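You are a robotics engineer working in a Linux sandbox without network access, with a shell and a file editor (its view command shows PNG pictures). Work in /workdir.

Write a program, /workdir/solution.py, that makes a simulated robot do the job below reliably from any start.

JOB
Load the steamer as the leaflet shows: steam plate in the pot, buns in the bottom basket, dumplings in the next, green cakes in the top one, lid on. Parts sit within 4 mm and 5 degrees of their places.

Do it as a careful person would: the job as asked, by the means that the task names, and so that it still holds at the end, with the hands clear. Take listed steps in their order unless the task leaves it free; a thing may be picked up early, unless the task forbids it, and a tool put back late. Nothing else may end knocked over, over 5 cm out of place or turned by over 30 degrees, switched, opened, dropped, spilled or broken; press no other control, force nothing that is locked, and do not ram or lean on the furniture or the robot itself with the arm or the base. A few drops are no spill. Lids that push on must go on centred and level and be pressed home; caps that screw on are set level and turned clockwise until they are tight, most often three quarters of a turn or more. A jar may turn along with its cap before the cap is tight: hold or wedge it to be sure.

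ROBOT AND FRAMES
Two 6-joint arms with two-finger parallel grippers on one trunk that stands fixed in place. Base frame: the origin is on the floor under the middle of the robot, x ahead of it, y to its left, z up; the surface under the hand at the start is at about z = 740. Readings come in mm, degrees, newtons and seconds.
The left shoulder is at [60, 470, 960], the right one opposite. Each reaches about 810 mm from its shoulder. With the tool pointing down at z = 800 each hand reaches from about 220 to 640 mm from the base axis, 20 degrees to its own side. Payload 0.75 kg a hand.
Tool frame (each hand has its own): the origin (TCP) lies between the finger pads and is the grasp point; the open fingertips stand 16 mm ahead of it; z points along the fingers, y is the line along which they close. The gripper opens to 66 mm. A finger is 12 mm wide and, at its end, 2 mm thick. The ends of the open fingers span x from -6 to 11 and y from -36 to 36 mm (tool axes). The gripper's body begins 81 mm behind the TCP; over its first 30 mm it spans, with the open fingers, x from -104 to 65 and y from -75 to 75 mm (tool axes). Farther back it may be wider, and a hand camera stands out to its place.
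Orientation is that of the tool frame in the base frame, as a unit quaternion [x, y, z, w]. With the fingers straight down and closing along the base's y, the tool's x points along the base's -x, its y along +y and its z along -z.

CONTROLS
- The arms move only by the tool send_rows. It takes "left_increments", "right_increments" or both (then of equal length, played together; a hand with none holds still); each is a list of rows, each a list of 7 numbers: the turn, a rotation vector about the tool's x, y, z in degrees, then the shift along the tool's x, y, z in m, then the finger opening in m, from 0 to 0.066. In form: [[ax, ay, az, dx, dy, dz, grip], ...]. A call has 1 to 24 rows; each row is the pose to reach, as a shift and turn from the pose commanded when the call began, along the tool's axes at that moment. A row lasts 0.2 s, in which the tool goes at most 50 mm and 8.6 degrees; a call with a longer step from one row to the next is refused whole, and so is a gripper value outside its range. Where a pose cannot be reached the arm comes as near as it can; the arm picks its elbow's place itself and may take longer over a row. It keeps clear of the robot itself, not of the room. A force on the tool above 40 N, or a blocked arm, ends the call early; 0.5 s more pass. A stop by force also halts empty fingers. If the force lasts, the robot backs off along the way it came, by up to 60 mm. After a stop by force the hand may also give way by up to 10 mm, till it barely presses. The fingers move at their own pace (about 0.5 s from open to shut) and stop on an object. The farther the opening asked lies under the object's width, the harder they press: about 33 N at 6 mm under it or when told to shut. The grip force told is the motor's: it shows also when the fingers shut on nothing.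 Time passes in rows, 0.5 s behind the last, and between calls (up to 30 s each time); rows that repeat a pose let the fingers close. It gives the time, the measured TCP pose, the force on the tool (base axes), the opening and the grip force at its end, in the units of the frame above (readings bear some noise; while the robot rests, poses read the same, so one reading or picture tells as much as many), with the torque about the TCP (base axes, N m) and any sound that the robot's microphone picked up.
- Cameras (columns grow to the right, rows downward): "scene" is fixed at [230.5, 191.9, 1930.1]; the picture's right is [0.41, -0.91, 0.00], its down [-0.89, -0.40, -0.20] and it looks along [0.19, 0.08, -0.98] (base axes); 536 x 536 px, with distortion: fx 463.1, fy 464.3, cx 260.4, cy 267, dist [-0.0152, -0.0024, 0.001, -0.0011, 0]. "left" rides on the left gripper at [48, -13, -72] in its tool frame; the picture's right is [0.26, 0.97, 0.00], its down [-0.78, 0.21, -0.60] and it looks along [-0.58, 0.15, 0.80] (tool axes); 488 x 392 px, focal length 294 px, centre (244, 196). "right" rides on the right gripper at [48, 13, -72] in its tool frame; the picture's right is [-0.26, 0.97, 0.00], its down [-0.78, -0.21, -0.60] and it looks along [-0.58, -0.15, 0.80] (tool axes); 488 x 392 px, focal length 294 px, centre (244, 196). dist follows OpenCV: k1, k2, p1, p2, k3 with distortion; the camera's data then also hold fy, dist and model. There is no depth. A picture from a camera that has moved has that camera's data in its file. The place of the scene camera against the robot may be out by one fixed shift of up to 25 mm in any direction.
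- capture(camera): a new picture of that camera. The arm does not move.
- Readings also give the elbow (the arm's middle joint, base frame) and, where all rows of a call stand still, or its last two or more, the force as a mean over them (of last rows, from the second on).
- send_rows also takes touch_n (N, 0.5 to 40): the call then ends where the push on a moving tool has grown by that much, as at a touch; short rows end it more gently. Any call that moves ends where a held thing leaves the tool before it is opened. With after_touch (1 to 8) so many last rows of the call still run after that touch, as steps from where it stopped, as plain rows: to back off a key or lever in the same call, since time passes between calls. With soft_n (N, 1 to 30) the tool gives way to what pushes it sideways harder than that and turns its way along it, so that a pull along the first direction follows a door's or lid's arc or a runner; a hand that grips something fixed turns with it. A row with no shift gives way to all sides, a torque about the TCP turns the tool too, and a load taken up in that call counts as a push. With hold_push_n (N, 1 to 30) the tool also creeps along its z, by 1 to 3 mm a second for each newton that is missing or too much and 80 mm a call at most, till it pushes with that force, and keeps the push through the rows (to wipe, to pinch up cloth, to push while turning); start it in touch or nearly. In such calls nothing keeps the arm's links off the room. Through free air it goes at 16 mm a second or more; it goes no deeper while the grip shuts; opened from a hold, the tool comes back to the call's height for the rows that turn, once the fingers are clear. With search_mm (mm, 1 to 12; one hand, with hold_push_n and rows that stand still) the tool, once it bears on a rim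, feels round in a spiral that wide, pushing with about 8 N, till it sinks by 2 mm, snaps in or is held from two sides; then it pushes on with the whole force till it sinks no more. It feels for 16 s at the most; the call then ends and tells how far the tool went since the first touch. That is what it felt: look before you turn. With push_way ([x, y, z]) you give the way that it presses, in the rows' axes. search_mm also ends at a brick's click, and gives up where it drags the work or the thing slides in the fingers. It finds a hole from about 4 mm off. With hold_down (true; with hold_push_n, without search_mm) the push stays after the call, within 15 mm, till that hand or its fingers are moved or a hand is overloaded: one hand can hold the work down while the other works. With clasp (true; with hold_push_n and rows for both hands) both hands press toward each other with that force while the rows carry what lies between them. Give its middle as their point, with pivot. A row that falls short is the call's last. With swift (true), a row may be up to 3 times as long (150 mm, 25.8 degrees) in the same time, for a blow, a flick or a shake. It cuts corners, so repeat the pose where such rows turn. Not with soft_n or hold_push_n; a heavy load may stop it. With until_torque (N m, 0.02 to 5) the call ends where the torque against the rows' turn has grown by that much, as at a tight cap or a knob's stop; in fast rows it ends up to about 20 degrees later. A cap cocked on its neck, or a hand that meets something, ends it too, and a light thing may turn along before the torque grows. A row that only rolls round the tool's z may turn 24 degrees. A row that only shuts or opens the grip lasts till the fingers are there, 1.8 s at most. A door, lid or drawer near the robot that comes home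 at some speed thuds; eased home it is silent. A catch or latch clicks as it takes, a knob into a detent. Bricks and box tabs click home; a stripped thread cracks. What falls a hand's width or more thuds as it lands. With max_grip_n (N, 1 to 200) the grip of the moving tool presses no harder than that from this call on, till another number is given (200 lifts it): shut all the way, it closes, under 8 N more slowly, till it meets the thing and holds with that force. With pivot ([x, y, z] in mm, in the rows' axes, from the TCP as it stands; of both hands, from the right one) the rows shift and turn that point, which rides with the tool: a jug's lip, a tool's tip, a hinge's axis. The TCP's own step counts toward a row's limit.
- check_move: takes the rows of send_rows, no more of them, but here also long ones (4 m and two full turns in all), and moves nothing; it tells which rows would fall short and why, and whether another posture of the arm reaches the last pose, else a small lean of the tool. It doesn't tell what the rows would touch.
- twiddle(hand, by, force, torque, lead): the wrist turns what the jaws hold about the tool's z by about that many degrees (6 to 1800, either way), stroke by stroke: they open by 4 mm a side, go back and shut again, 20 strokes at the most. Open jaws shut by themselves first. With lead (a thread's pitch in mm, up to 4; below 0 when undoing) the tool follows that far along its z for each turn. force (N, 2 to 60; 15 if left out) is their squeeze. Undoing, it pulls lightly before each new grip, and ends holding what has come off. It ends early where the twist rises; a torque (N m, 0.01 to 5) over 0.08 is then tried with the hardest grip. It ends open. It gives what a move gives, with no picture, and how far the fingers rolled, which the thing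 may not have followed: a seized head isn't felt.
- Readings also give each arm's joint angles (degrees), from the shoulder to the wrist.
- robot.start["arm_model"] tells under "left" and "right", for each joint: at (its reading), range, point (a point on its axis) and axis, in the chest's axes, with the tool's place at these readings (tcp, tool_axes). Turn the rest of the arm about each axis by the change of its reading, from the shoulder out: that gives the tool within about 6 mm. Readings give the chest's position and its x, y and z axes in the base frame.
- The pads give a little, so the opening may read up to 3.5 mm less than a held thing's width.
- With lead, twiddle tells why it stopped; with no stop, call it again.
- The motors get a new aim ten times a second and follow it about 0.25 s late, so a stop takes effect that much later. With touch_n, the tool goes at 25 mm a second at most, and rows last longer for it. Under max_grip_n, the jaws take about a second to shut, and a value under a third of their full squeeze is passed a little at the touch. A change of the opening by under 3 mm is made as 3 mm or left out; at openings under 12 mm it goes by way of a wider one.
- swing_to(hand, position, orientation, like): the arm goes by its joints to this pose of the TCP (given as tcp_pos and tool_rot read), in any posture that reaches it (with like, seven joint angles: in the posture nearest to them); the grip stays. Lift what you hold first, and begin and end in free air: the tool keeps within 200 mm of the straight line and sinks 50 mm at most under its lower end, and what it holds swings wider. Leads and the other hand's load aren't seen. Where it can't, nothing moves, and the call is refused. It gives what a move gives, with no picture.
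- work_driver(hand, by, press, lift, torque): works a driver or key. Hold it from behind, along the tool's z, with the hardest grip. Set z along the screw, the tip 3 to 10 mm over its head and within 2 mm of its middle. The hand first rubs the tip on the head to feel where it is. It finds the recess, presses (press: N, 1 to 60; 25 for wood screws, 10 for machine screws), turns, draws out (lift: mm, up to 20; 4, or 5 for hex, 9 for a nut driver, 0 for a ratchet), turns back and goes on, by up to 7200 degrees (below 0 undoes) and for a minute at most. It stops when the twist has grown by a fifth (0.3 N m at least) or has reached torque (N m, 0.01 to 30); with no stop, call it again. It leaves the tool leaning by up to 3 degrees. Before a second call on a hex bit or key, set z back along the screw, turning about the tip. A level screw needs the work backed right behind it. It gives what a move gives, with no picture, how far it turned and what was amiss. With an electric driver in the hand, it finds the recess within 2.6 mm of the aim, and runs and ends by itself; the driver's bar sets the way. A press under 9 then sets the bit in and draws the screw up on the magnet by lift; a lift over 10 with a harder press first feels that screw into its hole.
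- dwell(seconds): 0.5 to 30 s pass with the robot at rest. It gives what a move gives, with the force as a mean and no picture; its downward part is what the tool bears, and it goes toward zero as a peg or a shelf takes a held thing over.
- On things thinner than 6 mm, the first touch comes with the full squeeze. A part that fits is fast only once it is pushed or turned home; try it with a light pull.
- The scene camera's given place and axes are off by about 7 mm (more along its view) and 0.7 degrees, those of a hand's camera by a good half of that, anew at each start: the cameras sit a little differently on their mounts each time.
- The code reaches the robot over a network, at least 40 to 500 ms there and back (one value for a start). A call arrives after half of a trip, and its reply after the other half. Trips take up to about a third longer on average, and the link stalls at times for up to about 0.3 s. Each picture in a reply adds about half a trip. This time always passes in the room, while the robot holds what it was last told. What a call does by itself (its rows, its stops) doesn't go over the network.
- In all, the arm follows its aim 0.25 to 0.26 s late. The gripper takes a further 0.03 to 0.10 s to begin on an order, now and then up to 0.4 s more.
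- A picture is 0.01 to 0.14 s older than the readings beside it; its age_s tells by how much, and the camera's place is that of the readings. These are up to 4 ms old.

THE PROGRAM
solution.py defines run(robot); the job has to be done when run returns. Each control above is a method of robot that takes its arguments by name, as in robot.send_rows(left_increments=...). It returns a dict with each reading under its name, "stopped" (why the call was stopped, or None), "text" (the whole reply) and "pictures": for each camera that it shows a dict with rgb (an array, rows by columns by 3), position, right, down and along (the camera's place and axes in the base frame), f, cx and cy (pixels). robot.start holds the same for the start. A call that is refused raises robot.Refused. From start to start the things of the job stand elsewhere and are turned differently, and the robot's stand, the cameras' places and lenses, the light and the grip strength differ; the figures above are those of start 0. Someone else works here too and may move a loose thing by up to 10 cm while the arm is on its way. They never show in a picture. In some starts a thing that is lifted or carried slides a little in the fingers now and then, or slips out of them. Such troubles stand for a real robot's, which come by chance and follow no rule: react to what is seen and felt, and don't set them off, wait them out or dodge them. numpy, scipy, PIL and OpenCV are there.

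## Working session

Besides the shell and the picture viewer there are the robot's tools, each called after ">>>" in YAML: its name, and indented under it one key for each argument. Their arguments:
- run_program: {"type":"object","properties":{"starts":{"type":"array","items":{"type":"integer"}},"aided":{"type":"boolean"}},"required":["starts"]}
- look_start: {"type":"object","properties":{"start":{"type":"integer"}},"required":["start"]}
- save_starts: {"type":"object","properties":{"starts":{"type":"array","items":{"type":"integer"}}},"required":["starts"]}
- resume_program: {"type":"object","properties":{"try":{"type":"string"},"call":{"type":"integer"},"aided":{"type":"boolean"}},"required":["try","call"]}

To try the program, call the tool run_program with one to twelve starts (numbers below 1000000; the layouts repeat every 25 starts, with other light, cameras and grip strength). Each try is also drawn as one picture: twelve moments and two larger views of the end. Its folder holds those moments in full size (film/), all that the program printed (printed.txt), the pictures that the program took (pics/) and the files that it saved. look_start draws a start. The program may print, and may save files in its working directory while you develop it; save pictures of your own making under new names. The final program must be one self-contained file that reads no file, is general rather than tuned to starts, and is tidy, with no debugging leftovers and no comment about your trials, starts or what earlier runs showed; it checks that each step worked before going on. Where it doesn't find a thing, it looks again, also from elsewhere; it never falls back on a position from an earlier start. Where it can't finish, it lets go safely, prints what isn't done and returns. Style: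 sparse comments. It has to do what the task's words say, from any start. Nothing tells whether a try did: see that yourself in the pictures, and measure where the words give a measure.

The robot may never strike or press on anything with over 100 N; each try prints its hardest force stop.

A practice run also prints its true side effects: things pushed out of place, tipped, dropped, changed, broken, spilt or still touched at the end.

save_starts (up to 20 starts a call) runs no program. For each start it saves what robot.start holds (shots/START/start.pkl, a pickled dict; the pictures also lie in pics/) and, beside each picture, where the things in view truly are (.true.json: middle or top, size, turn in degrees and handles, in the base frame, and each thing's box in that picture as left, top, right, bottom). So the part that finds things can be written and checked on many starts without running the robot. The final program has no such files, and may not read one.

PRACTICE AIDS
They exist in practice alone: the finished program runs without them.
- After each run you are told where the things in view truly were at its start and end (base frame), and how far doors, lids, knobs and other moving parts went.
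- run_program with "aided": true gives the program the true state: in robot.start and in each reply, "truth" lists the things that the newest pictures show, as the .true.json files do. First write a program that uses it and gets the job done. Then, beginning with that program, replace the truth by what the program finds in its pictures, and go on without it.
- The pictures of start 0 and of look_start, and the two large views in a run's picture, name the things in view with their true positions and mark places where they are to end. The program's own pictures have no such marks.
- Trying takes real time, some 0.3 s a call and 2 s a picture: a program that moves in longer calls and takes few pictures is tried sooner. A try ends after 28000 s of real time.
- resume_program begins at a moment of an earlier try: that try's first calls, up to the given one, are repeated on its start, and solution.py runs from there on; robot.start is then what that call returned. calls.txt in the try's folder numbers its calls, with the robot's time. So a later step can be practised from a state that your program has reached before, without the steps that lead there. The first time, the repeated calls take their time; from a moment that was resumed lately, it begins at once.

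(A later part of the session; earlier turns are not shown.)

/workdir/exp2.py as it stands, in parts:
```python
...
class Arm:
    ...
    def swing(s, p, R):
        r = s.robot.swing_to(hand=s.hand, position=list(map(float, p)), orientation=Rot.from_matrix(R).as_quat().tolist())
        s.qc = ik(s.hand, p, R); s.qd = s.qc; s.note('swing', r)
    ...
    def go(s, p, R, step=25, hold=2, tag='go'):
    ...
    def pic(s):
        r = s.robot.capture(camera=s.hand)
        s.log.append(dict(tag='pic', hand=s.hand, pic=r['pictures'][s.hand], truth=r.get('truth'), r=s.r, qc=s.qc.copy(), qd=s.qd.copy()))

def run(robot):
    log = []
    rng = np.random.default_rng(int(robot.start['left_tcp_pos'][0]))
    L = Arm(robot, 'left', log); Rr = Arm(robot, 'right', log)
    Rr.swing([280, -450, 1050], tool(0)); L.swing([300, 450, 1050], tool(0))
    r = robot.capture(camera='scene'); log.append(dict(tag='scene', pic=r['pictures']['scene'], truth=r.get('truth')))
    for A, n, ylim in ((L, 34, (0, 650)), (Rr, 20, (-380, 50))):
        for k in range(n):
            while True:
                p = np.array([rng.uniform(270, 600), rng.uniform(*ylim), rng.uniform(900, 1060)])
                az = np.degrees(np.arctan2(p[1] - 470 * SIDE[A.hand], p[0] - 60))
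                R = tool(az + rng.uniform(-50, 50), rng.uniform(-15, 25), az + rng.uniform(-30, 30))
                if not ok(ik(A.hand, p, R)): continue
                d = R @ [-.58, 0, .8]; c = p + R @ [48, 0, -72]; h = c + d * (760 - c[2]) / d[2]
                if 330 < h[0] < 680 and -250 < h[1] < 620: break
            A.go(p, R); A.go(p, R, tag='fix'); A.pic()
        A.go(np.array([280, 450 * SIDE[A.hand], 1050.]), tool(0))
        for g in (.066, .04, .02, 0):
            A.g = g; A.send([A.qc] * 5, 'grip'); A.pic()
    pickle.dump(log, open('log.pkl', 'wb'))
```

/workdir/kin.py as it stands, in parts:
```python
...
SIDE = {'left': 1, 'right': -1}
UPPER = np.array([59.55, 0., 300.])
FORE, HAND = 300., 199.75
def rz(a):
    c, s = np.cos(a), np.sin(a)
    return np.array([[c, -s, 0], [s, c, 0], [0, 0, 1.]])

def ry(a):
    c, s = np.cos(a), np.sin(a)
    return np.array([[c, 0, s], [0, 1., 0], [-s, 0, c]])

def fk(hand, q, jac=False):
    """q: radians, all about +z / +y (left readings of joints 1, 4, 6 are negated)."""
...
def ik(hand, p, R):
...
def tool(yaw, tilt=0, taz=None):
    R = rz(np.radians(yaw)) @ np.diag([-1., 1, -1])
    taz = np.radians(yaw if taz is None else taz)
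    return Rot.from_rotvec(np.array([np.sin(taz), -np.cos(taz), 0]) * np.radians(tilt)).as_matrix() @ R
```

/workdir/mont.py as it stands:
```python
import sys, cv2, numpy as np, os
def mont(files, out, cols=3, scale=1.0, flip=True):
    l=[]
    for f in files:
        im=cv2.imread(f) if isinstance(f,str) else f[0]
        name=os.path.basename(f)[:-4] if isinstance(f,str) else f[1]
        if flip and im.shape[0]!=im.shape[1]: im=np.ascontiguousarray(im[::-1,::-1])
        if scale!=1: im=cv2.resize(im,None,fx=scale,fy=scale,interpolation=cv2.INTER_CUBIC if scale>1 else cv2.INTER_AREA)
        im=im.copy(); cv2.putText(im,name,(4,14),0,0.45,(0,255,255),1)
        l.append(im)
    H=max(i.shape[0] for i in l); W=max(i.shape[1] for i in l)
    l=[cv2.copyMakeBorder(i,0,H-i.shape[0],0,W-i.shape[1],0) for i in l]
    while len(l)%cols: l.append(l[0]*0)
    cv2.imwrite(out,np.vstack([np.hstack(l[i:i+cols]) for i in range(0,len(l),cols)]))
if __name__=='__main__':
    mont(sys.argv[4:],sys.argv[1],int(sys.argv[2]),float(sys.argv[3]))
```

View /workdir/tmp/a.png

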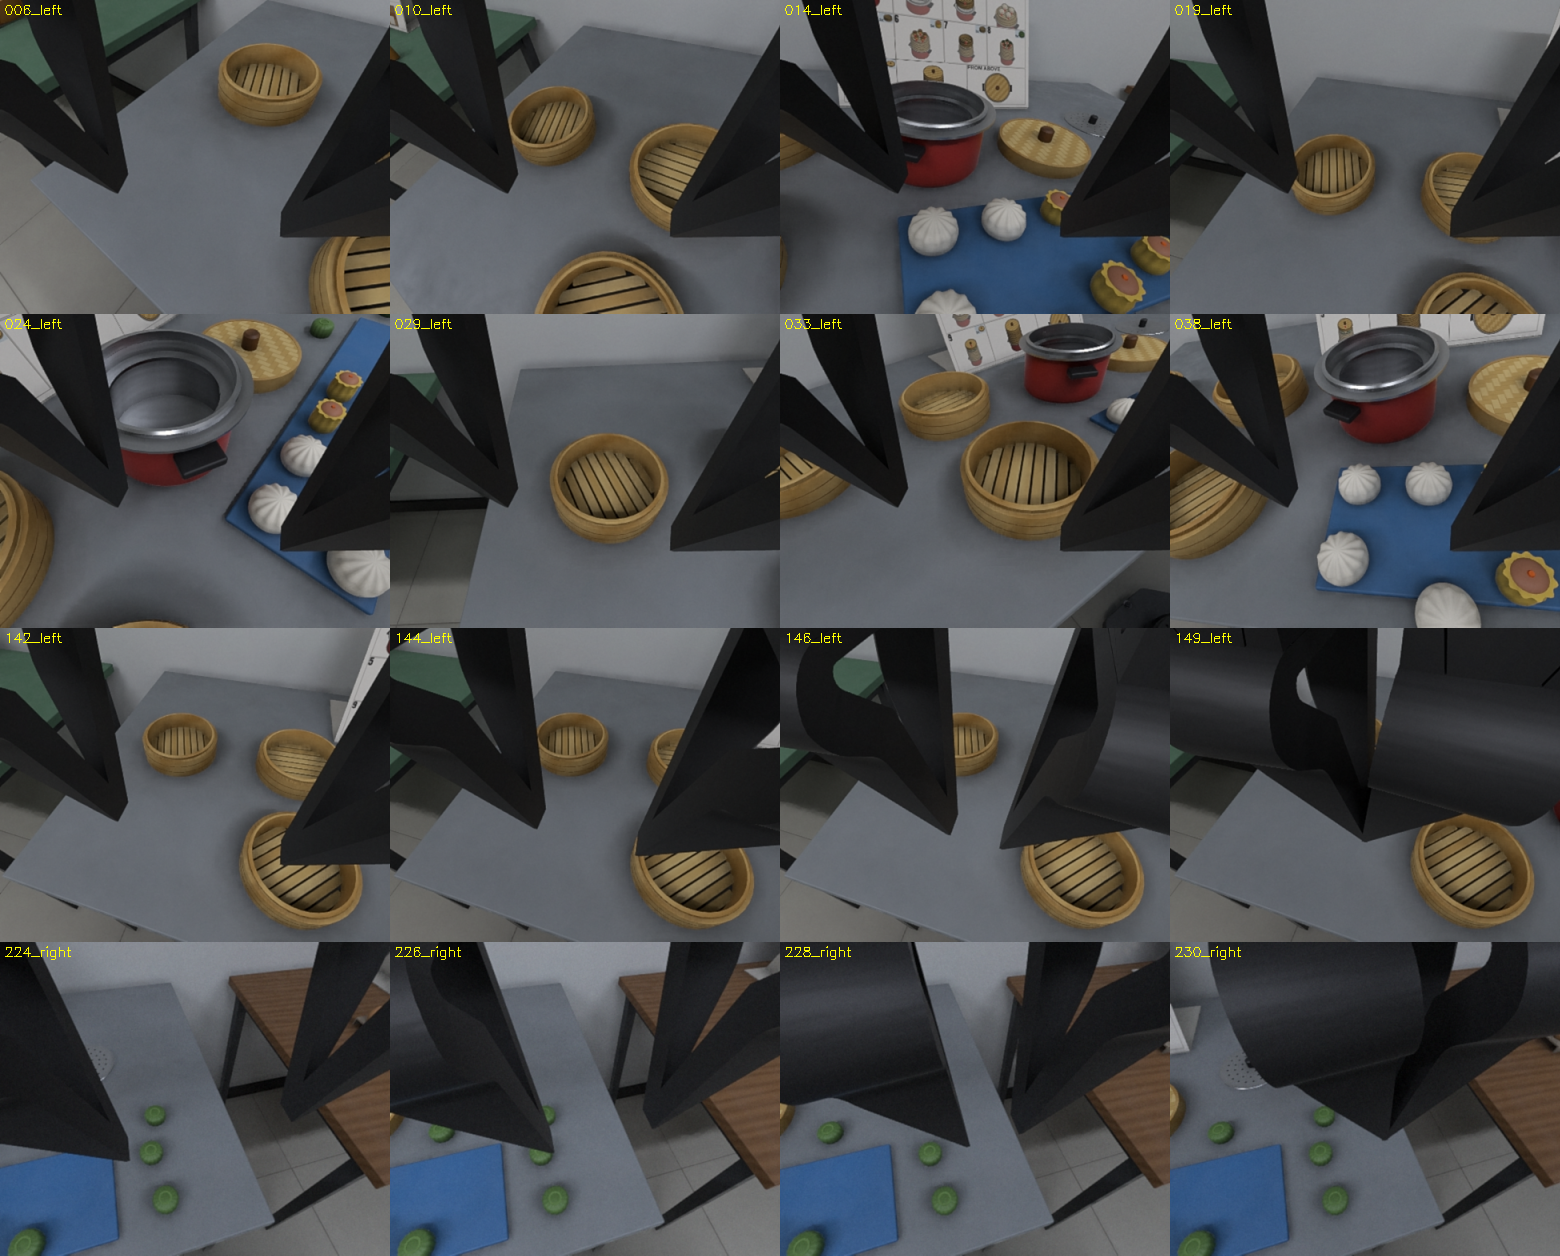

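```bash
cd /workdir; ls runs/005_start0/pics | head -8; cat > sfm.py <<'EOF'
import pickle,sys,cv2,itertools
from kin import *
from scipy.optimize import least_squares
from scipy.sparse import lil_matrix
def camR(c):
    R=np.array([c['right'],c['down'],c['along']]).T
    u,_,v=np.linalg.svd(R); return u@v
def load(st):
    log=pickle.load(open(f'runs/005_start{st}/log.pkl','rb'))
    P=[e for e in log if e['tag']=='pic' and e['r'][e['hand']+'_gripper_width']>60]
    return log,P
def tracks(P):
    masks={}
    for h in ('left','right'):
        g=np.percentile([e['pic']['rgb'].max(2) for e in P if e['hand']==h],80,axis=0)
        masks[h]=255-cv2.dilate((g<0.5*np.median(g[g>60])).astype(np.uint8)*255,np.ones((13,13),np.uint8))
    sift=cv2.SIFT_create(contrastThreshold=0.012,enable_precise_upscale=True)
    K=[];D=[]
    for e in P:
        k,d=sift.detectAndCompute(cv2.cvtColor(e['pic']['rgb'],cv2.COLOR_RGB2GRAY),masks[e['hand']])
        K.append(np.array([a.pt for a in k])); d=np.sqrt(d/d.sum(1,keepdims=True)); D.append(d.astype(np.float32))
    return K,D,masks
if __name__=='__main__':
  for st in (0,4,16,22):
    log,P=load(st); K,D,masks=tracks(P)
    N=[(k-[243.5,195.5])/293.9 for k in K]
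    M={}
    bf=cv2.BFMatcher()
    for i,j in itertools.combinations(range(len(P)),2):
        if P[i]['hand']!=P[j]['hand']: continue
        m=bf.knnMatch(D[i],D[j],k=2); m=np.array([(a.queryIdx,a.trainIdx) for a,b in m if a.distance<.8*b.distance])
        if len(m)<12: continue
        ci,cj=P[i]['pic'],P[j]['pic']
        di=np.c_[N[i][m[:,0]],np.ones(len(m))]@camR(ci).T; dj=np.c_[N[j][m[:,1]],np.ones(len(m))]@camR(cj).T
        di/=np.linalg.norm(di,axis=1)[:,None]; dj/=np.linalg.norm(dj,axis=1)[:,None]
        b=cj['position']-ci['position']; c=(di*dj).sum(1); ti=((di@b)-c*(dj@b))/(1-c*c+1e-9); tj=c*ti-dj@b
        X=ci['position']+di*ti[:,None]; Y=cj['position']+dj*tj[:,None]
        ok=(np.linalg.norm(X-Y,axis=1)<.12*ti)&(ti>60)&(tj>60)&(X[:,2]>670)&(X[:,2]<1100)
        m=m[ok]
        if len(m)<12: continue
        E,inl=cv2.findEssentialMat(N[i][m[:,0]],N[j][m[:,1]],np.eye(3),cv2.USAC_MAGSAC,.999,1/294)
        if inl is None or inl.sum()<12: continue
        M[i,j]=m[inl[:,0]>0]
    print(st,len(M),sum(map(len,M.values())),np.mean([len(k) for k in K]))
    pickle.dump((K,M,masks),open(f'tmp/m{st}.pkl','wb'))
EOF
time python3 sfm.py
```

```text
000_left.json
000_left.png
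000_right.json
000_right.png
000_scene.json
000_scene.png
003_scene.json
003_scene.png
0 177 4083 319.35714285714283
4 300 9045 682.3035714285714
16 270 9776 634.8392857142857
22 345 10991 655.4821428571429
real	0m52.450s
user	1m12.298s
sys	0m1.544s
```

```bash
cd /workdir; cat > sfm2.py <<'EOF'
from sfm import *
np.set_printoptions(precision=2, suppress=True, linewidth=190, formatter={'float':lambda x:'%6.2f'%x})
CAMP={'left':np.array([48.2,-13.4,-72.]),'right':np.array([48.,13.4,-72.2])}
CAMR={'left':Rot.from_rotvec([-31.19,-24.0,72.47],degrees=True).as_matrix(),'right':Rot.from_rotvec([-25.68,-33.41,100.8],degrees=True).as_matrix()}
def qpic(e):
    h=e['hand']; R=camR(e['pic'])@CAMR[h].T
    return ik(h,e['pic']['position']-R@CAMP[h],R)
def grav(h,q):
    sh=np.array([60,470*SIDE[h],960.]); p,R,J=fk(h,q,True)
    el=sh+rz(q[0])@ry(q[1])@UPPER; wr=p-R[:,2]*HAND
    A=J[3:].T; g=np.array([0,0,-1.]); O=[sh,sh,el,wr,wr,wr]
    ms=[(.8,(sh+el)/2+.1*(el-sh),1),(.3,el+.35*(wr-el),2),(.45,el+.8*(wr-el),3),(.9,wr+R[:,2]*90,5)]
    return np.array([sum(m*np.cross(c-O[j],g)@A[j] for m,c,l in ms if l>=j) for j in range(6)])*9.81e-3
def build(st,h):
    log,P=load(st); K,M,_=pickle.load(open(f'tmp/m{st}.pkl','rb'))
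    idx=[i for i,e in enumerate(P) if e['hand']==h]; mp={i:k for k,i in enumerate(idx)}
    I=[];J=[];A=[];B=[]
    for (i,j),m in M.items():
        if i in mp:
            m=m[:40]
            I+=[mp[i]]*len(m); J+=[mp[j]]*len(m); A.append(K[i][m[:,0]]); B.append(K[j][m[:,1]])
    f=lambda a:np.c_[(np.vstack(a)-[243.5,195.5])/293.9,np.ones(len(I))]
    return [P[i] for i in idx],np.array(I),np.array(J),f(A),f(B)
def epi(C,R,I,J,A,B):
    a=np.einsum('nij,nj->ni',R[I],A); b=np.einsum('nij,nj->ni',R[J],B); t=C[J]-C[I]
    u=np.cross(t,b); v=np.cross(t,a); s=(a*u).sum(1)
    u=np.einsum('nji,nj->ni',R[I],u)[:,:2]; v=np.einsum('nji,nj->ni',R[J],v)[:,:2]
    return 293.9*s/np.sqrt((u*u).sum(1)+(v*v).sum(1))
def model(h,Q,G,x):
    C=[];Rr=[]
    for q,g in zip(Q,G):
        p,R=fk(h,q+np.radians(x[:6]+x[12:18]*g))
        C.append(p+R@(CAMP[h]+x[6:9])); Rr.append(R@Rot.from_rotvec(x[9:12],degrees=True).as_matrix()@CAMR[h])
    return np.array(C),np.array(Rr)
if __name__=='__main__':
  for st in (0,4,16,22):
   for h in ('left','right'):
    P,I,J,A,B=build(st,h); Q=[qpic(e) for e in P]; G=[grav(h,q) for q in Q]
    for name,sig in (('off',np.r_[[3]*6,[4]*3,[.5]*3,[1e-4]*6]),('sag',np.r_[[3]*6,[4]*3,[.5]*3,[1,1,1,2,2,1e-4]])):
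        x=np.zeros(18)
        for fs in (10,3,1):
            r=least_squares(lambda x:np.r_[epi(*model(h,Q,G,x),I,J,A,B),2*x/sig],x,loss='cauchy',f_scale=fs,x_scale=sig,max_nfev=25); x=r.x
        print(st,h,name,len(I),'med %.2f'%np.median(abs(r.fun[:len(I)])),'init %.2f'%np.median(abs(epi(*model(h,Q,G,x*0),I,J,A,B))),x)
EOF
time python3 sfm2.py
```

```text
0 left off 2542 med 0.27 init 2.89 [ -0.00  -0.34  -0.11   2.07   2.55  -2.87  -3.41  -2.78  -1.12  -0.08  -0.16  -0.00  -0.00  -0.00  -0.00  -0.00   0.00   0.00]
0 left sag 2542 med 0.26 init 2.89 [  0.00  -0.23   0.02   2.07   2.63  -2.86  -3.38  -2.80  -1.76  -0.08  -0.16  -0.00  -0.00  -0.01  -0.08  -0.24   0.06   0.00]
0 right off 1219 med 0.28 init 2.76 [ -0.00  -0.64   0.56  -1.53   1.29  -1.79  -0.53  -1.47  -5.73  -0.07   0.35  -0.01   0.00  -0.00  -0.00   0.00  -0.00   0.00]
0 right sag 1219 med 0.28 init 2.76 [  0.00  -0.34   0.34  -1.53   1.59  -1.74   0.32  -1.04  -5.83  -0.02   0.18  -0.01   0.00  -0.01  -0.01   0.68  -0.20   0.00]
4 left off 5047 med 0.27 init 1.60 [ -0.00   0.37  -0.57  -0.62  -0.82   0.04   1.60   1.19   0.46  -0.17  -0.08  -0.01   0.00  -0.00   0.00  -0.00   0.00   0.00]
4 left sag 5047 med 0.27 init 1.60 [ -0.00   0.44  -0.58  -0.62  -0.83   0.05   1.60   1.16   0.32  -0.17  -0.08  -0.01   0.00  -0.00  -0.01  -0.14   0.01   0.00]
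4 right off 2855 med 0.23 init 8.26 [  0.00  -0.26  -0.43  -6.47  -0.71   0.89  -3.94  -2.80   2.96  -0.48   0.20   0.03  -0.00   0.00  -0.00   0.00  -0.00   0.00]
4 right sag 2855 med 0.23 init 8.26 [  0.00  -0.59  -0.27  -6.49  -0.53   0.90  -3.74  -2.77   2.29  -0.47   0.15   0.03   0.00   0.01  -0.03   0.14  -0.09   0.00]
16 left off 4488 med 0.21 init 1.84 [ -0.00   0.38  -0.15   1.34  -1.42  -2.04  -4.26   2.88   0.56   0.06   0.06  -0.03  -0.00   0.00   0.00   0.00   0.00   0.00]
16 left sag 4488 med 0.21 init 1.84 [ -0.00   0.19  -0.06   1.35  -1.43  -2.05  -4.50   2.89   0.91   0.05   0.09  -0.03   0.00   0.01   0.01   0.20   0.05   0.00]
16 right off 2836 med 0.29 init 2.68 [  0.00   0.16   0.42  -1.60   1.20   1.35  -1.09   5.39   3.75  -0.03  -0.24   0.01  -0.00  -0.00  -0.00   0.00  -0.00   0.00]
16 right sag 2836 med 0.28 init 2.68 [ -0.00   0.38   0.65  -1.59   1.14   1.37  -0.98   5.45   5.92  -0.03  -0.26   0.01  -0.00  -0.01  -0.07   0.62   0.31   0.00]
22 left off 6212 med 0.24 init 3.97 [  0.00   0.22  -0.29   1.85  -2.02   0.48   3.49  -0.12  -2.65  -0.22  -0.23   0.01   0.00   0.00  -0.00   0.00  -0.00   0.00]
22 left sag 6212 med 0.24 init 3.97 [ -0.00   0.14  -0.27   1.85  -1.97   0.47   3.45  -0.16  -3.32  -0.23  -0.23   0.01   0.00   0.00  -0.00  -0.00  -0.08   0.00]
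22 right off 3153 med 0.24 init 2.59 [  0.00   0.04  -0.18  -1.12   0.82  -0.44   4.94   1.63  -5.49   0.39   0.11  -0.02  -0.00  -0.00  -0.00   0.00  -0.00   0.00]
22 right sag 3153 med 0.24 init 2.59 [ -0.00   0.27  -0.20  -1.11   0.76  -0.42   4.92   1.54  -5.35   0.39   0.15  -0.02   0.00  -0.01  -0.00   0.35   0.01   0.00]
real	0m10.931s
user	0m20.899s
sys	0m0.148s
```

```bash
cd /workdir; cat > geo.py <<'EOF'
from sfm2 import *
import os
from scipy.ndimage import map_coordinates, gaussian_filter
from scipy.optimize import minimize
def calib(st,h):
    f=f'tmp/cal{st}{h}.pkl'
    if os.path.exists(f): return pickle.load(open(f,'rb'))
    P,I,J,A,B=build(st,h); Q=[qpic(e) for e in P]; G=[grav(h,q) for q in Q]
    sig=np.r_[[.5,.5,.5,3,3,3],[4]*3,[.5]*3,[1e-4]*6]; x=np.zeros(18)
    for fs in (10,3,1,.5):
        r=least_squares(lambda x:np.r_[epi(*model(h,Q,G,x),I,J,A,B),1*x/sig],x,loss='cauchy',f_scale=fs,x_scale=sig,max_nfev=25); x=r.x
    C,R=model(h,Q,G,x); masks=pickle.load(open(f'tmp/m{st}.pkl','rb'))[2]
    out=dict(x=x,C=C,R=R,im=[e['pic']['rgb'] for e in P],mask=masks[h],truth={(t['name'],tuple(t['centre'])):t for e in P for t in e['truth']})
    pickle.dump(out,open(f,'wb')); return out
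def proj(C,R,X):
    v=(X-C)@R; return v[...,:2]/np.maximum(v[...,2:],1)*293.9+[243.5,195.5]
def grads(im):
    g=gaussian_filter(im.astype(np.float32),(.6,.6,0)); return np.gradient(g,axis=1),np.gradient(g,axis=0)
def heat(d,G,c,rs,zs,n=90):
    a=np.linspace(0,2*np.pi,n,endpoint=False); u=np.c_[np.cos(a),np.sin(a),0*a]; t=np.c_[-np.sin(a),np.cos(a),0*a]
    X=np.array(c)+rs[None,:,None,None]*u+zs[:,None,None,None]*np.array([0,0,1.])
    S=0;W=0
    for C,R,(gx,gy) in zip(d['C'],d['R'],G):
        if np.linalg.norm(C-c)>400: continue
        p=proj(C,R,X); tt=proj(C,R,X+t)-p; tt/=np.linalg.norm(tt,axis=-1,keepdims=True)+1e-9
        px=p[...,0].reshape(-1,n).astype(np.float32); py=p[...,1].reshape(-1,n).astype(np.float32)
        m=cv2.remap(d['mask'],px,py,cv2.INTER_NEAREST)>0
        if not m.any(): continue
        tt=tt.reshape(-1,n,2)
        g=np.linalg.norm(cv2.remap(gx,px,py,cv2.INTER_LINEAR)*tt[...,1:]-cv2.remap(gy,px,py,cv2.INTER_LINEAR)*tt[...,:1],axis=-1)
        S=S+(np.sqrt(g)*m).sum(1); W=W+m.sum(1)
    return (S/(W+50)).reshape(len(zs),len(rs)) if np.ndim(S) else np.zeros((len(zs),len(rs)))
def show(H,rs,zs,k=3):
    im=cv2.applyColorMap(cv2.normalize(H[::-1],None,0,255,cv2.NORM_MINMAX).astype(np.uint8),cv2.COLORMAP_INFERNO)
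    im=cv2.resize(im,None,fx=k,fy=k,interpolation=cv2.INTER_CUBIC)
    for i,r in enumerate(rs):
        if r%10==0: cv2.putText(im,'|%d'%r,(i*k,12),0,.4,(255,255,255))
    for i,z in enumerate(zs[::-1]):
        if z%10==0: cv2.putText(im,'_%d'%z,(0,i*k),0,.4,(255,255,255))
    return im
def peaks(H,rs,zs,n=10):
    from scipy.ndimage import maximum_filter
    i,j=np.nonzero(H==maximum_filter(H,5)); o=np.argsort(-H[i,j])[:n]
    return [(float(rs[j[k]]),float(zs[i[k]]),round(float(H[i[k],j[k]]),2)) for k in o]
if __name__=='__main__':
    ims=[]
    for st in (22,16,4):
        d=calib(st,'left'); G=[grads(i) for i in d['im']]; print(st,d['x'][:12])
        for (nm,c),t in d['truth'].items():
            if 'basket' in nm or 'pot' in nm:
                top=t['foot_top_z'][1]-740
                rs=np.arange(66,90,1.); zs=np.arange(top-12,top+6,1.)
                f=lambda v:-np.sort(heat(d,G,[v[0],v[1],740],rs,zs,40).ravel())[-8:].mean()
                v=minimize(f,c[:2],method='Nelder-Mead',options=dict(initial_simplex=np.array(c[:2])+[[-2,-2],[3,0],[0,3]],xatol=.1,fatol=1)).x
                rs=np.arange(50,95,.5); zs=np.arange(-5,top+8,.5); H=heat(d,G,[v[0],v[1],740],rs,zs)
                print(nm,c,v-c[:2],peaks(H,rs,zs,8))
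                if st!=4: ims.append((show(H,rs,zs,4),nm[-6:]))
    from mont import mont
    mont(ims,'tmp/a.png',4,1,False)
EOF
time python3 geo.py
```

```text
22 [  0.00   0.19  -0.29   1.85  -2.01   0.47   3.50  -0.19  -2.64  -0.23  -0.24   0.01]
steamer pot (515.0, 150.0, 788.0) [  4.57   7.34] [(70.5, 100.0, 4.35), (74.0, 97.5, 4.19), (55.0, 79.5, 3.96), (57.5, 78.0, 3.87), (66.0, 71.0, 3.38), (87.5, 94.0, 3.33), (64.0, 69.0, 3.32), (85.0, 91.0, 3.19)]
bamboo steamer basket (542.0, 363.0, 766.0) [  9.14   5.61] [(70.5, 51.0, 5.22), (76.0, 49.0, 4.85), (82.5, 44.0, 3.93), (79.5, 49.0, 3.21), (70.0, 39.5, 2.93), (83.0, 32.5, 2.86), (85.0, 36.0, 2.8), (54.0, 18.0, 2.77)]
bamboo steamer basket (429.0, 609.0, 766.0) [  6.54   4.70] [(70.5, 51.0, 5.28), (82.5, 43.5, 4.23), (75.5, 48.0, 3.9), (74.0, 51.5, 3.3), (79.0, 48.0, 2.98), (53.0, 12.5, 2.91), (54.0, 15.5, 2.89), (56.0, 12.0, 2.88)]
bamboo steamer basket (325.0, 345.0, 766.0) [  8.72   3.59] [(70.5, 52.0, 5.04), (82.5, 44.5, 4.47), (75.0, 45.5, 3.63), (75.5, 48.5, 3.59), (74.0, 51.5, 3.58), (71.0, 56.0, 3.53), (78.5, 50.5, 3.04), (53.5, 13.0, 2.78)]
16 [  0.00   0.38  -0.15   1.34  -1.42  -2.03  -4.14   2.86   0.58   0.05   0.05  -0.03]
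steamer pot (565.0, 100.0, 788.0) [  7.13   4.00] [(70.5, 94.0, 5.23), (75.0, 91.5, 4.81), (88.0, 87.0, 4.26), (57.5, 71.0, 4.08), (57.0, 68.0, 3.11), (67.5, 86.5, 2.98), (81.5, 91.0, 2.9), (70.5, 84.5, 2.75)]
bamboo steamer basket (628.0, 335.0, 766.0) [  5.88   4.34] [(70.5, 48.0, 4.42), (71.5, 51.0, 4.02), (76.0, 46.0, 3.97), (82.5, 41.0, 3.0), (83.5, 32.0, 2.56), (50.5, -5.0, 2.5), (56.5, 9.0, 2.44), (67.0, 58.5, 2.41)]
bamboo steamer basket (617.0, 591.0, 766.0) [  4.49   4.29] [(70.5, 49.0, 4.32), (75.5, 46.0, 3.47), (77.0, 44.0, 2.89), (55.5, 15.0, 2.86), (82.5, 41.0, 2.86), (53.5, 11.0, 2.82), (57.0, 2.5, 2.48), (50.5, 16.0, 2.39)]
bamboo steamer basket (401.0, 332.0, 766.0) [  5.71   2.23] [(70.5, 50.0, 5.12), (82.5, 43.0, 4.36), (75.5, 46.5, 4.04), (76.0, 43.5, 3.56), (74.0, 49.5, 3.55), (83.0, 31.5, 3.05), (55.5, 12.5, 3.02), (78.5, 50.5, 2.95)]
4 [ -0.00   0.33  -0.54  -0.62  -0.83   0.04   1.70   1.21   0.64  -0.17  -0.09  -0.01]
steamer pot (565.0, 200.0, 788.0) [  3.61  -3.81] [(57.5, 74.5, 4.86), (70.5, 97.0, 4.83), (57.5, 70.5, 4.3), (75.5, 94.0, 4.2), (88.5, 90.0, 4.06), (73.5, 97.5, 3.43), (63.0, 64.5, 3.38), (75.5, 89.5, 3.17)]
bamboo steamer basket (595.0, 433.0, 766.0) [  4.72  -3.87] [(71.0, 51.0, 5.13), (76.0, 49.0, 4.51), (82.5, 44.0, 3.89), (79.5, 48.5, 3.04), (53.5, 16.0, 2.85), (83.0, 33.0, 2.81), (53.0, 12.0, 2.75), (70.5, 9.5, 2.71)]
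bamboo steamer basket (575.0, 667.0, 766.0) [  5.22  -3.39] [(70.5, 52.0, 5.32), (82.5, 44.5, 3.79), (76.0, 50.5, 3.68), (75.0, 47.5, 3.55), (53.5, 12.5, 3.18), (67.0, 30.0, 3.14), (54.0, 17.0, 3.13), (56.0, 8.5, 3.12)]
bamboo steamer basket (375.0, 395.0, 766.0) [  4.53  -3.58] [(70.5, 52.5, 5.86), (82.5, 45.0, 4.98), (75.5, 49.0, 4.13), (74.0, 46.0, 4.06), (75.0, 43.5, 3.95), (74.0, 52.5, 3.89), (82.5, 33.0, 3.44), (79.0, 38.0, 3.44)]
real	1m2.482s
user	1m6.755s
sys	0m2.750s
```

View /workdir/tmp/a.png

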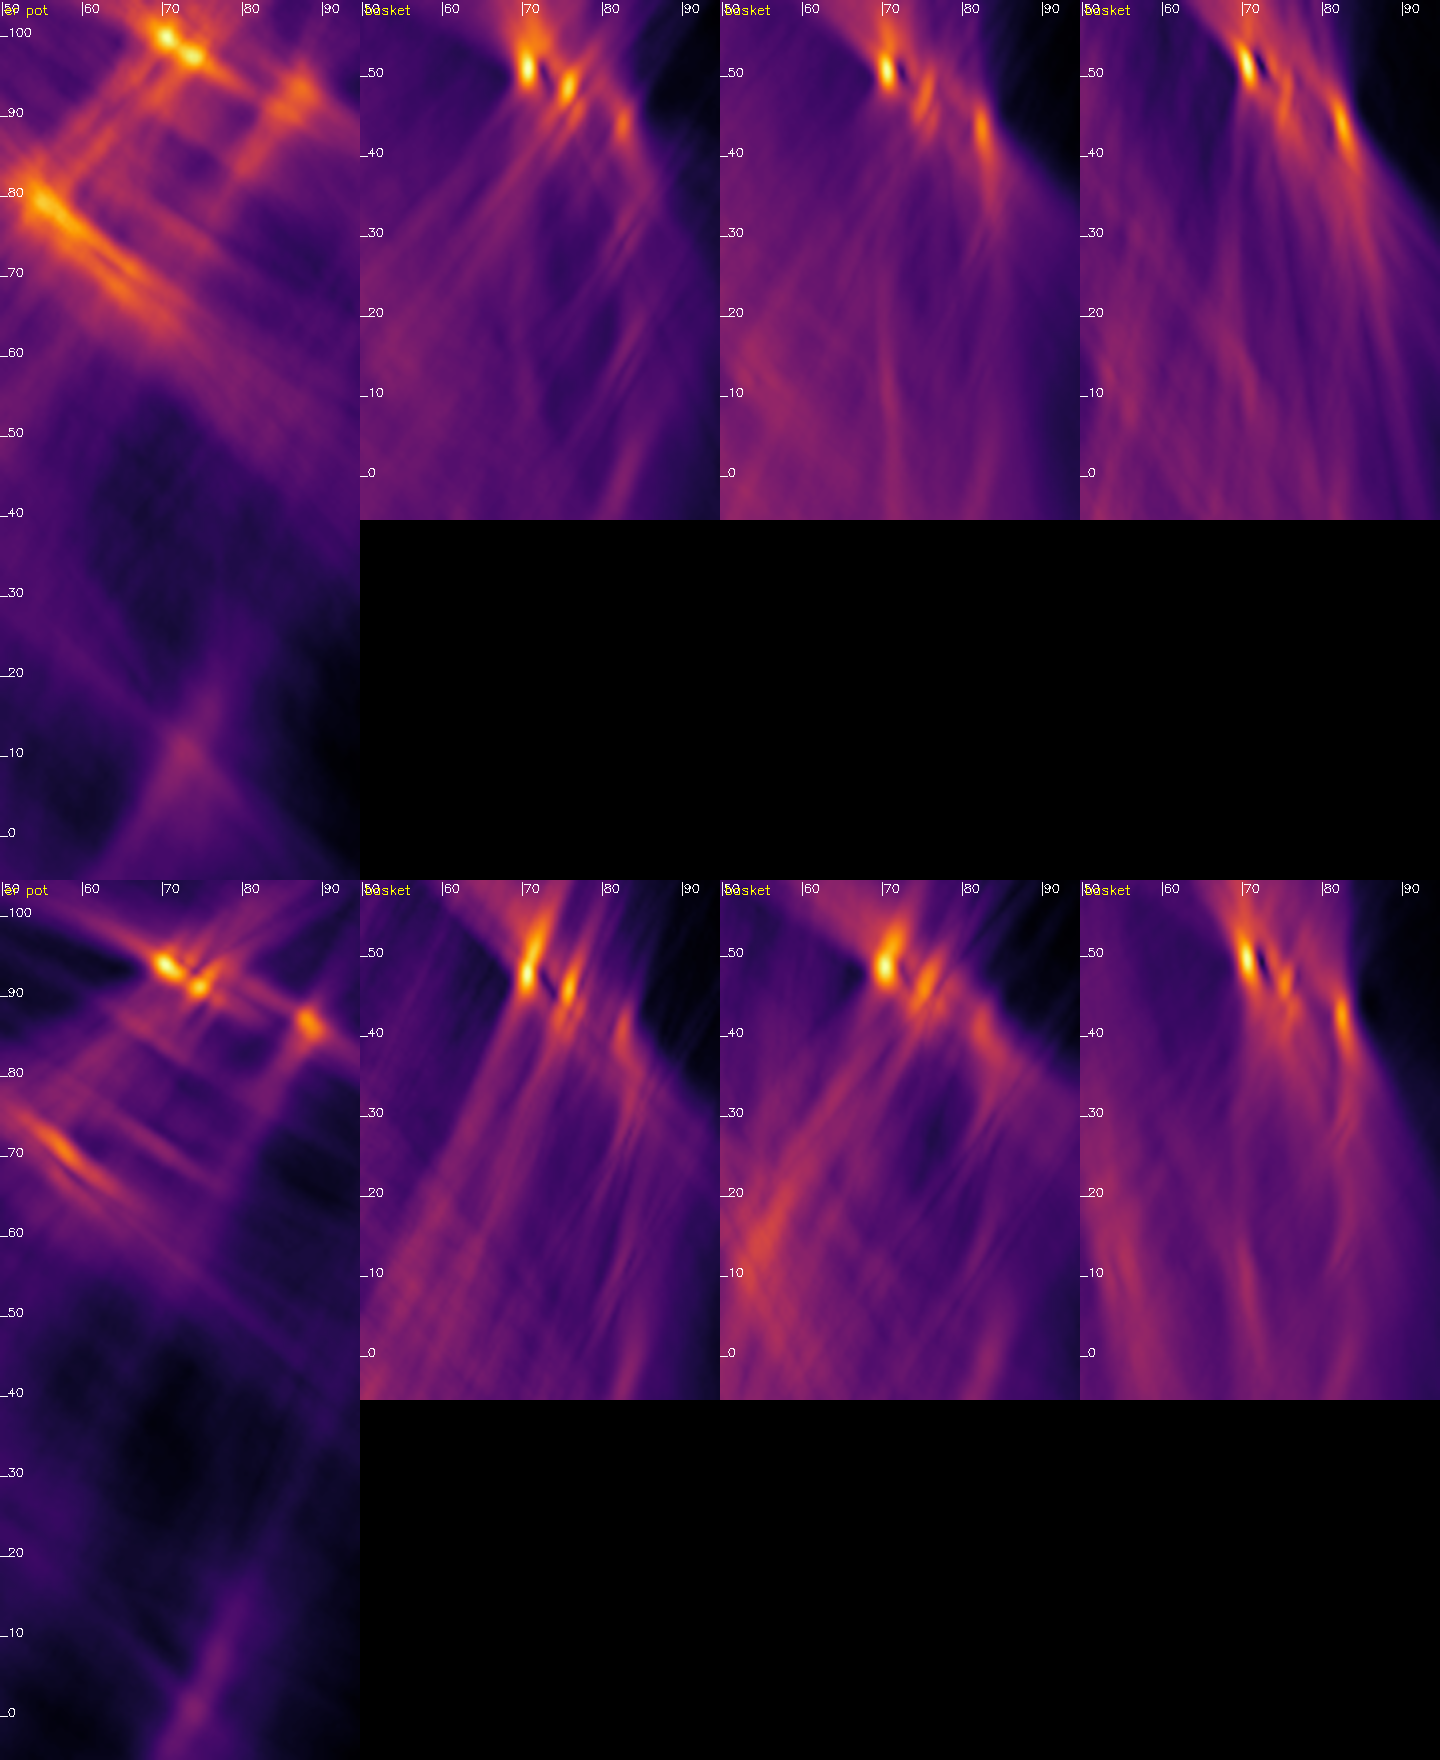

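```bash
cd /workdir; python3 - <<'EOF'
s=open('exp2.py').read()
s=s[:s.index('def run(robot)')]+'''
CAMP={'left':np.array([48.2,-13.4,-72.]),'right':np.array([48.,13.4,-72.2])}
def view(A, X, dist, yaw, tilt):
    R = tool(yaw, tilt); d = np.array([-.58, .15 * SIDE[A.hand], .8])
    p = np.array(X) - R @ (CAMP[A.hand] + d * dist)
    if not ok(ik(A.hand, p, R)):
        print('no', X, dist, yaw, tilt); return
    A.go(p, R, hold=4); A.pic(); print(X, p.round())
def run(robot):
    log = []
    L = Arm(robot, 'left', log); Rr = Arm(robot, 'right', log)
    Rr.swing([280, -450, 1050], tool(0)); L.swing([500, 300, 1050], tool(0))
    for p, yaw, t in (([650,200,1000],-22,32),([690,190,960],-22,36),([715,190,930],-22,40),([710,190,895],-22,38),([700,200,870],-20,34),([720,350,900],-10,30),([740,350,880],-10,34),([700,260,930],-15,32),([700,420,920],-5,30)):
        if ok(ik('left', np.array(p, float), tool(yaw, t))):
            L.go(np.array(p, float), tool(yaw, t), hold=4); L.pic()
        else: print('no', p)
    L.go(np.array([450., 350, 1000]), tool(0))
    for yaw, t, d in ((0, 0, 170), (-60, 20, 190), (40, -20, 190), (-20, 35, 200)):
        view(L, [412, 321, 764], d, yaw, t)
    L.go(np.array([400., 300, 950]), tool(0))
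    for yaw, t, d in ((-40, 0, 160), (-80, 20, 180), (0, -20, 190), (-50, 35, 200)):
        view(L, [346, 110, 764], d, yaw, t)
    L.go(np.array([300., 450, 1050]), tool(0))
    Rr.go(np.array([300., -150, 950]), tool(30))
    for yaw, t, d in ((40, 0, 160), (80, 20, 180), (10, -20, 190), (50, 35, 200)):
        view(Rr, [303, -42, 758], d, yaw, t)
    Rr.go(np.array([400., -100, 950]), tool(30))
    for X in ([681, -119, 751], [580, 85, 765]):
        for yaw, t, d in ((35, 25, 240), (20, 15, 330), (60, 20, 300), (40, 35, 260)):
            view(Rr, X, d, yaw, t)
    Rr.go(np.array([300., -300, 1000]), tool(30))
    pickle.dump(log, open('log.pkl', 'wb'))
'''
open('exp3.py','w').write(s)
EOF
cat kin.py exp3.py > solution.py
cat > t5.py <<'EOF'
from geo import *
from mont import mont
ims=[]
for st in (0,4,16,22):
    for h in ('left','right'):
        d=calib(st,h); x=d['x']; im=np.percentile(np.array(d['im']),75,axis=0).astype(np.uint8)
        im=np.clip(im*2.,0,255).astype(np.uint8)
        k=4; im=cv2.resize(im,None,fx=k,fy=k,interpolation=cv2.INTER_CUBIC)
        C=CAMP[h]+x[6:9]; R=Rot.from_rotvec(x[9:12],degrees=True).as_matrix()@CAMR[h]
        for y in (-33,33):
            for X in ([6,y,16],[-6,y,16],[0,y,0]):
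                p=(proj(C,R,np.array(X,float))+.5)*k; cv2.circle(im,tuple(p.astype(int)),3,(255,0,0),-1)
        ims.append((np.ascontiguousarray(im[80*k:200*k,110*k:380*k,::-1][::-1,::-1]),f'{st}{h}'))
mont(ims,'tmp/a.png',2,.75,False)
EOF
python3 t5.py
```

```text
(no output)
```

View /workdir/tmp/a.png

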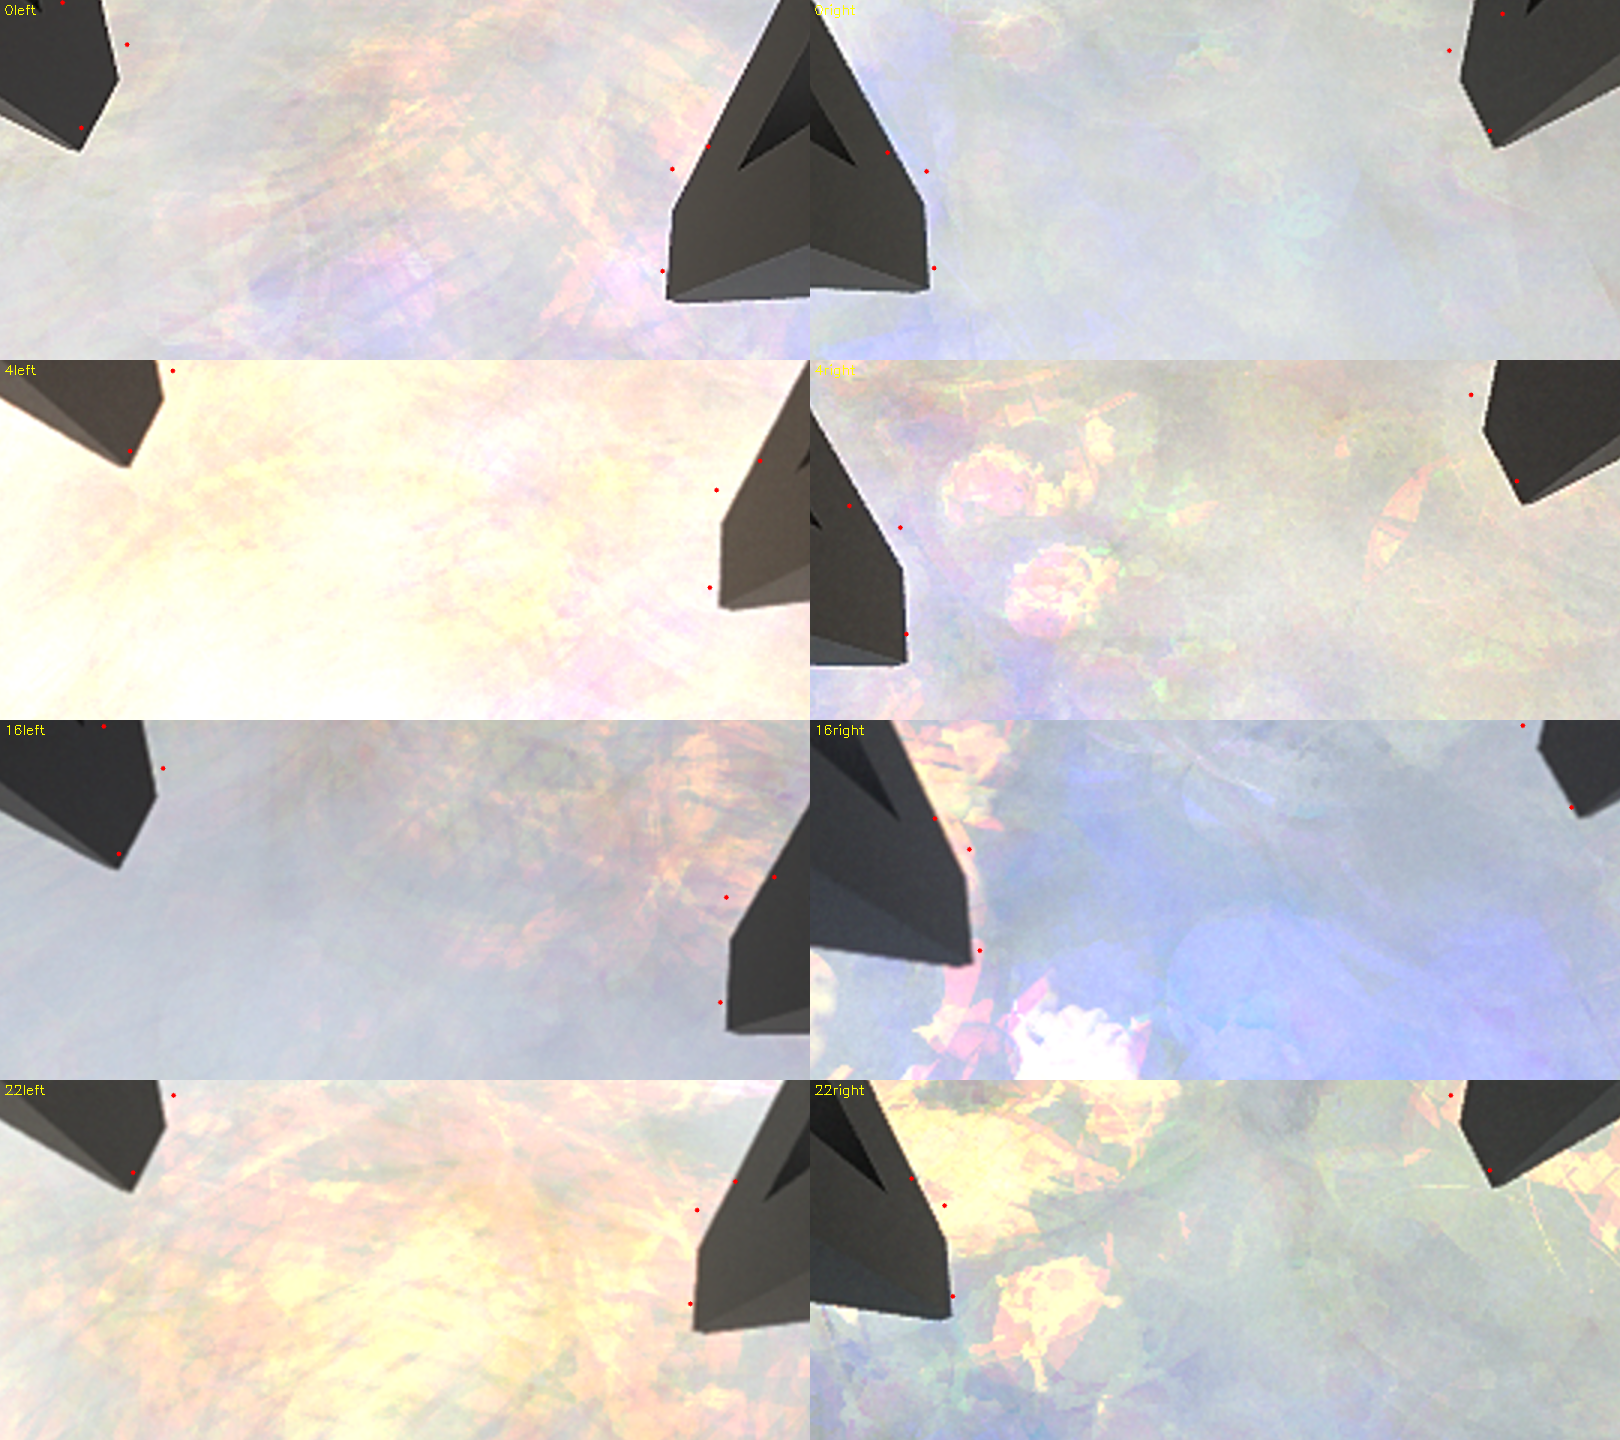

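>>> run_program:
  starts: [0]

```text
start 0: the program crashed; ended at 123 s after 51 calls; force stops 0; side effects: none; picture: runs/006_start0/film.png
truly, at the start (base frame, mm): steamer pot middle [565.0, 300.0, 788.0], turned -30.0 degrees; steam plate middle [681.0, -119.0, 751.0], turned 92.0 degrees; bamboo steamer basket middle [581.0, 515.0, 766.0], turned -94.0 degrees; frozen white bun middle [319.0, 315.0, 764.0], turned -166.0 degrees; frozen white bun middle [412.0, 321.0, 764.0], turned -53.0 degrees; frozen white bun middle [334.0, 242.0, 764.0], turned -16.0 degrees; frozen white bun middle [412.0, 242.0, 764.0], turned 21.0 degrees; bamboo steamer basket middle [479.0, 775.0, 766.0], turned -164.0 degrees; frozen yellow dumpling middle [501.0, -67.0, 756.0], turned -134.0 degrees; frozen yellow dumpling middle [432.0, 113.0, 764.0], turned -155.0 degrees; frozen yellow dumpling middle [346.0, 110.0, 764.0], turned 79.0 degrees; frozen yellow dumpling middle [378.0, -213.0, 756.0], turned -37.0 degrees; frozen yellow dumpling middle [393.0, 8.0, 764.0], turned -125.0 degrees; bamboo steamer basket middle [375.0, 495.0, 766.0], turned -40.0 degrees; frozen green rice cake middle [283.0, 108.0, 755.0], turned -98.0 degrees; frozen green rice cake middle [303.0, -42.0, 758.0], turned -26.0 degrees
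truly, at the end (base frame, mm): steamer pot middle [565.0, 300.0, 788.0], turned -30.0 degrees; steam plate middle [681.0, -119.0, 751.0], turned 92.0 degrees; bamboo steamer basket middle [581.0, 515.0, 766.0], turned -94.0 degrees; frozen white bun middle [319.0, 315.0, 764.0], turned -166.0 degrees; frozen white bun middle [412.0, 321.0, 764.0], turned -53.0 degrees; frozen white bun middle [334.0, 242.0, 764.0], turned -16.0 degrees; frozen white bun middle [412.0, 242.0, 764.0], turned 21.0 degrees; bamboo steamer basket middle [479.0, 775.0, 766.0], turned -164.0 degrees; frozen yellow dumpling middle [501.0, -67.0, 756.0], turned -134.0 degrees; frozen yellow dumpling middle [432.0, 113.0, 764.0], turned -155.0 degrees; frozen yellow dumpling middle [346.0, 110.0, 764.0], turned 79.0 degrees; frozen yellow dumpling middle [378.0, -213.0, 756.0], turned -37.0 degrees; frozen yellow dumpling middle [393.0, 8.0, 764.0], turned -125.0 degrees; bamboo steamer basket middle [375.0, 495.0, 766.0], turned -40.0 degrees; frozen green rice cake middle [283.0, 108.0, 755.0], turned -98.0 degrees; frozen green rice cake middle [303.0, -42.0, 758.0], turned -26.0 degrees
[412, 321, 764] [362. 309. 828.]
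[412, 321, 764] [356. 388. 818.]
[412, 321, 764] [398. 290. 860.]
no [412, 321, 764] 200 -20 35
[346, 110, 764] [305. 131. 820.]
[346, 110, 764] [319. 184. 812.]
[346, 110, 764] [315.  95. 860.]
no [346, 110, 764] 200 -50 35
[303, -42, 758] [262. -63. 814.]
[303, -42, 758] [ 276. -116.  806.]
[303, -42, 758] [270. -33. 854.]
[303, -42, 758] [ 222. -113.  791.]
Traceback (most recent call last):
  File "solution.py", line 134, in run
    Rr.go(np.array([400., -100, 950]), tool(30))
    ~~~~~^^^^^^^^^^^^^^^^^^^^^^^^^^^^^^^^^^^^^^^
  File "solution.py", line 103, in go
    s.send(Q + [Q[-1]] * hold, tag)
    ~~~~~~^^^^^^^^^^^^^^^^^^^^^^^^^
  File "solution.py", line 87, in send
    r = s.robot.send_rows(**{s.hand + '_increments': rows})
Refused: row 9 steps farther than a row can; nothing moved
```

```bash
cd /workdir; cat runs/006_start0/printed.txt | head -5; P=runs/006_start0/pics; ls $P/*.png | tr '\n' ' '; python3 mont.py tmp/a.png 3 1.1 $(ls $P/*left.png | sed -n '2,10p'); python3 mont.py tmp/b.png 4 0.85 $(ls $P/*left.png | tail -6) $(ls $P/*right.png | tail -4)
```

```text
[412, 321, 764] [362. 309. 828.]
[412, 321, 764] [356. 388. 818.]
[412, 321, 764] [398. 290. 860.]
no [412, 321, 764] 200 -20 35
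[346, 110, 764] [305. 131. 820.]
runs/006_start0/pics/000_left.png runs/006_start0/pics/000_right.png runs/006_start0/pics/000_scene.png runs/006_start0/pics/005_left.png runs/006_start0/pics/007_left.png runs/006_start0/pics/010_left.png runs/006_start0/pics/012_left.png runs/006_start0/pics/015_left.png runs/006_start0/pics/017_left.png runs/006_start0/pics/020_left.png runs/006_start0/pics/022_left.png runs/006_start0/pics/025_left.png runs/006_start0/pics/029_left.png runs/006_start0/pics/033_left.png runs/006_start0/pics/037_left.png runs/006_start0/pics/041_left.png runs/006_start0/pics/044_left.png runs/006_start0/pics/049_left.png runs/006_start0/pics/056_right.png runs/006_start0/pics/059_right.png runs/006_start0/pics/063_right.png runs/006_start0/pics/067_right.png 
```

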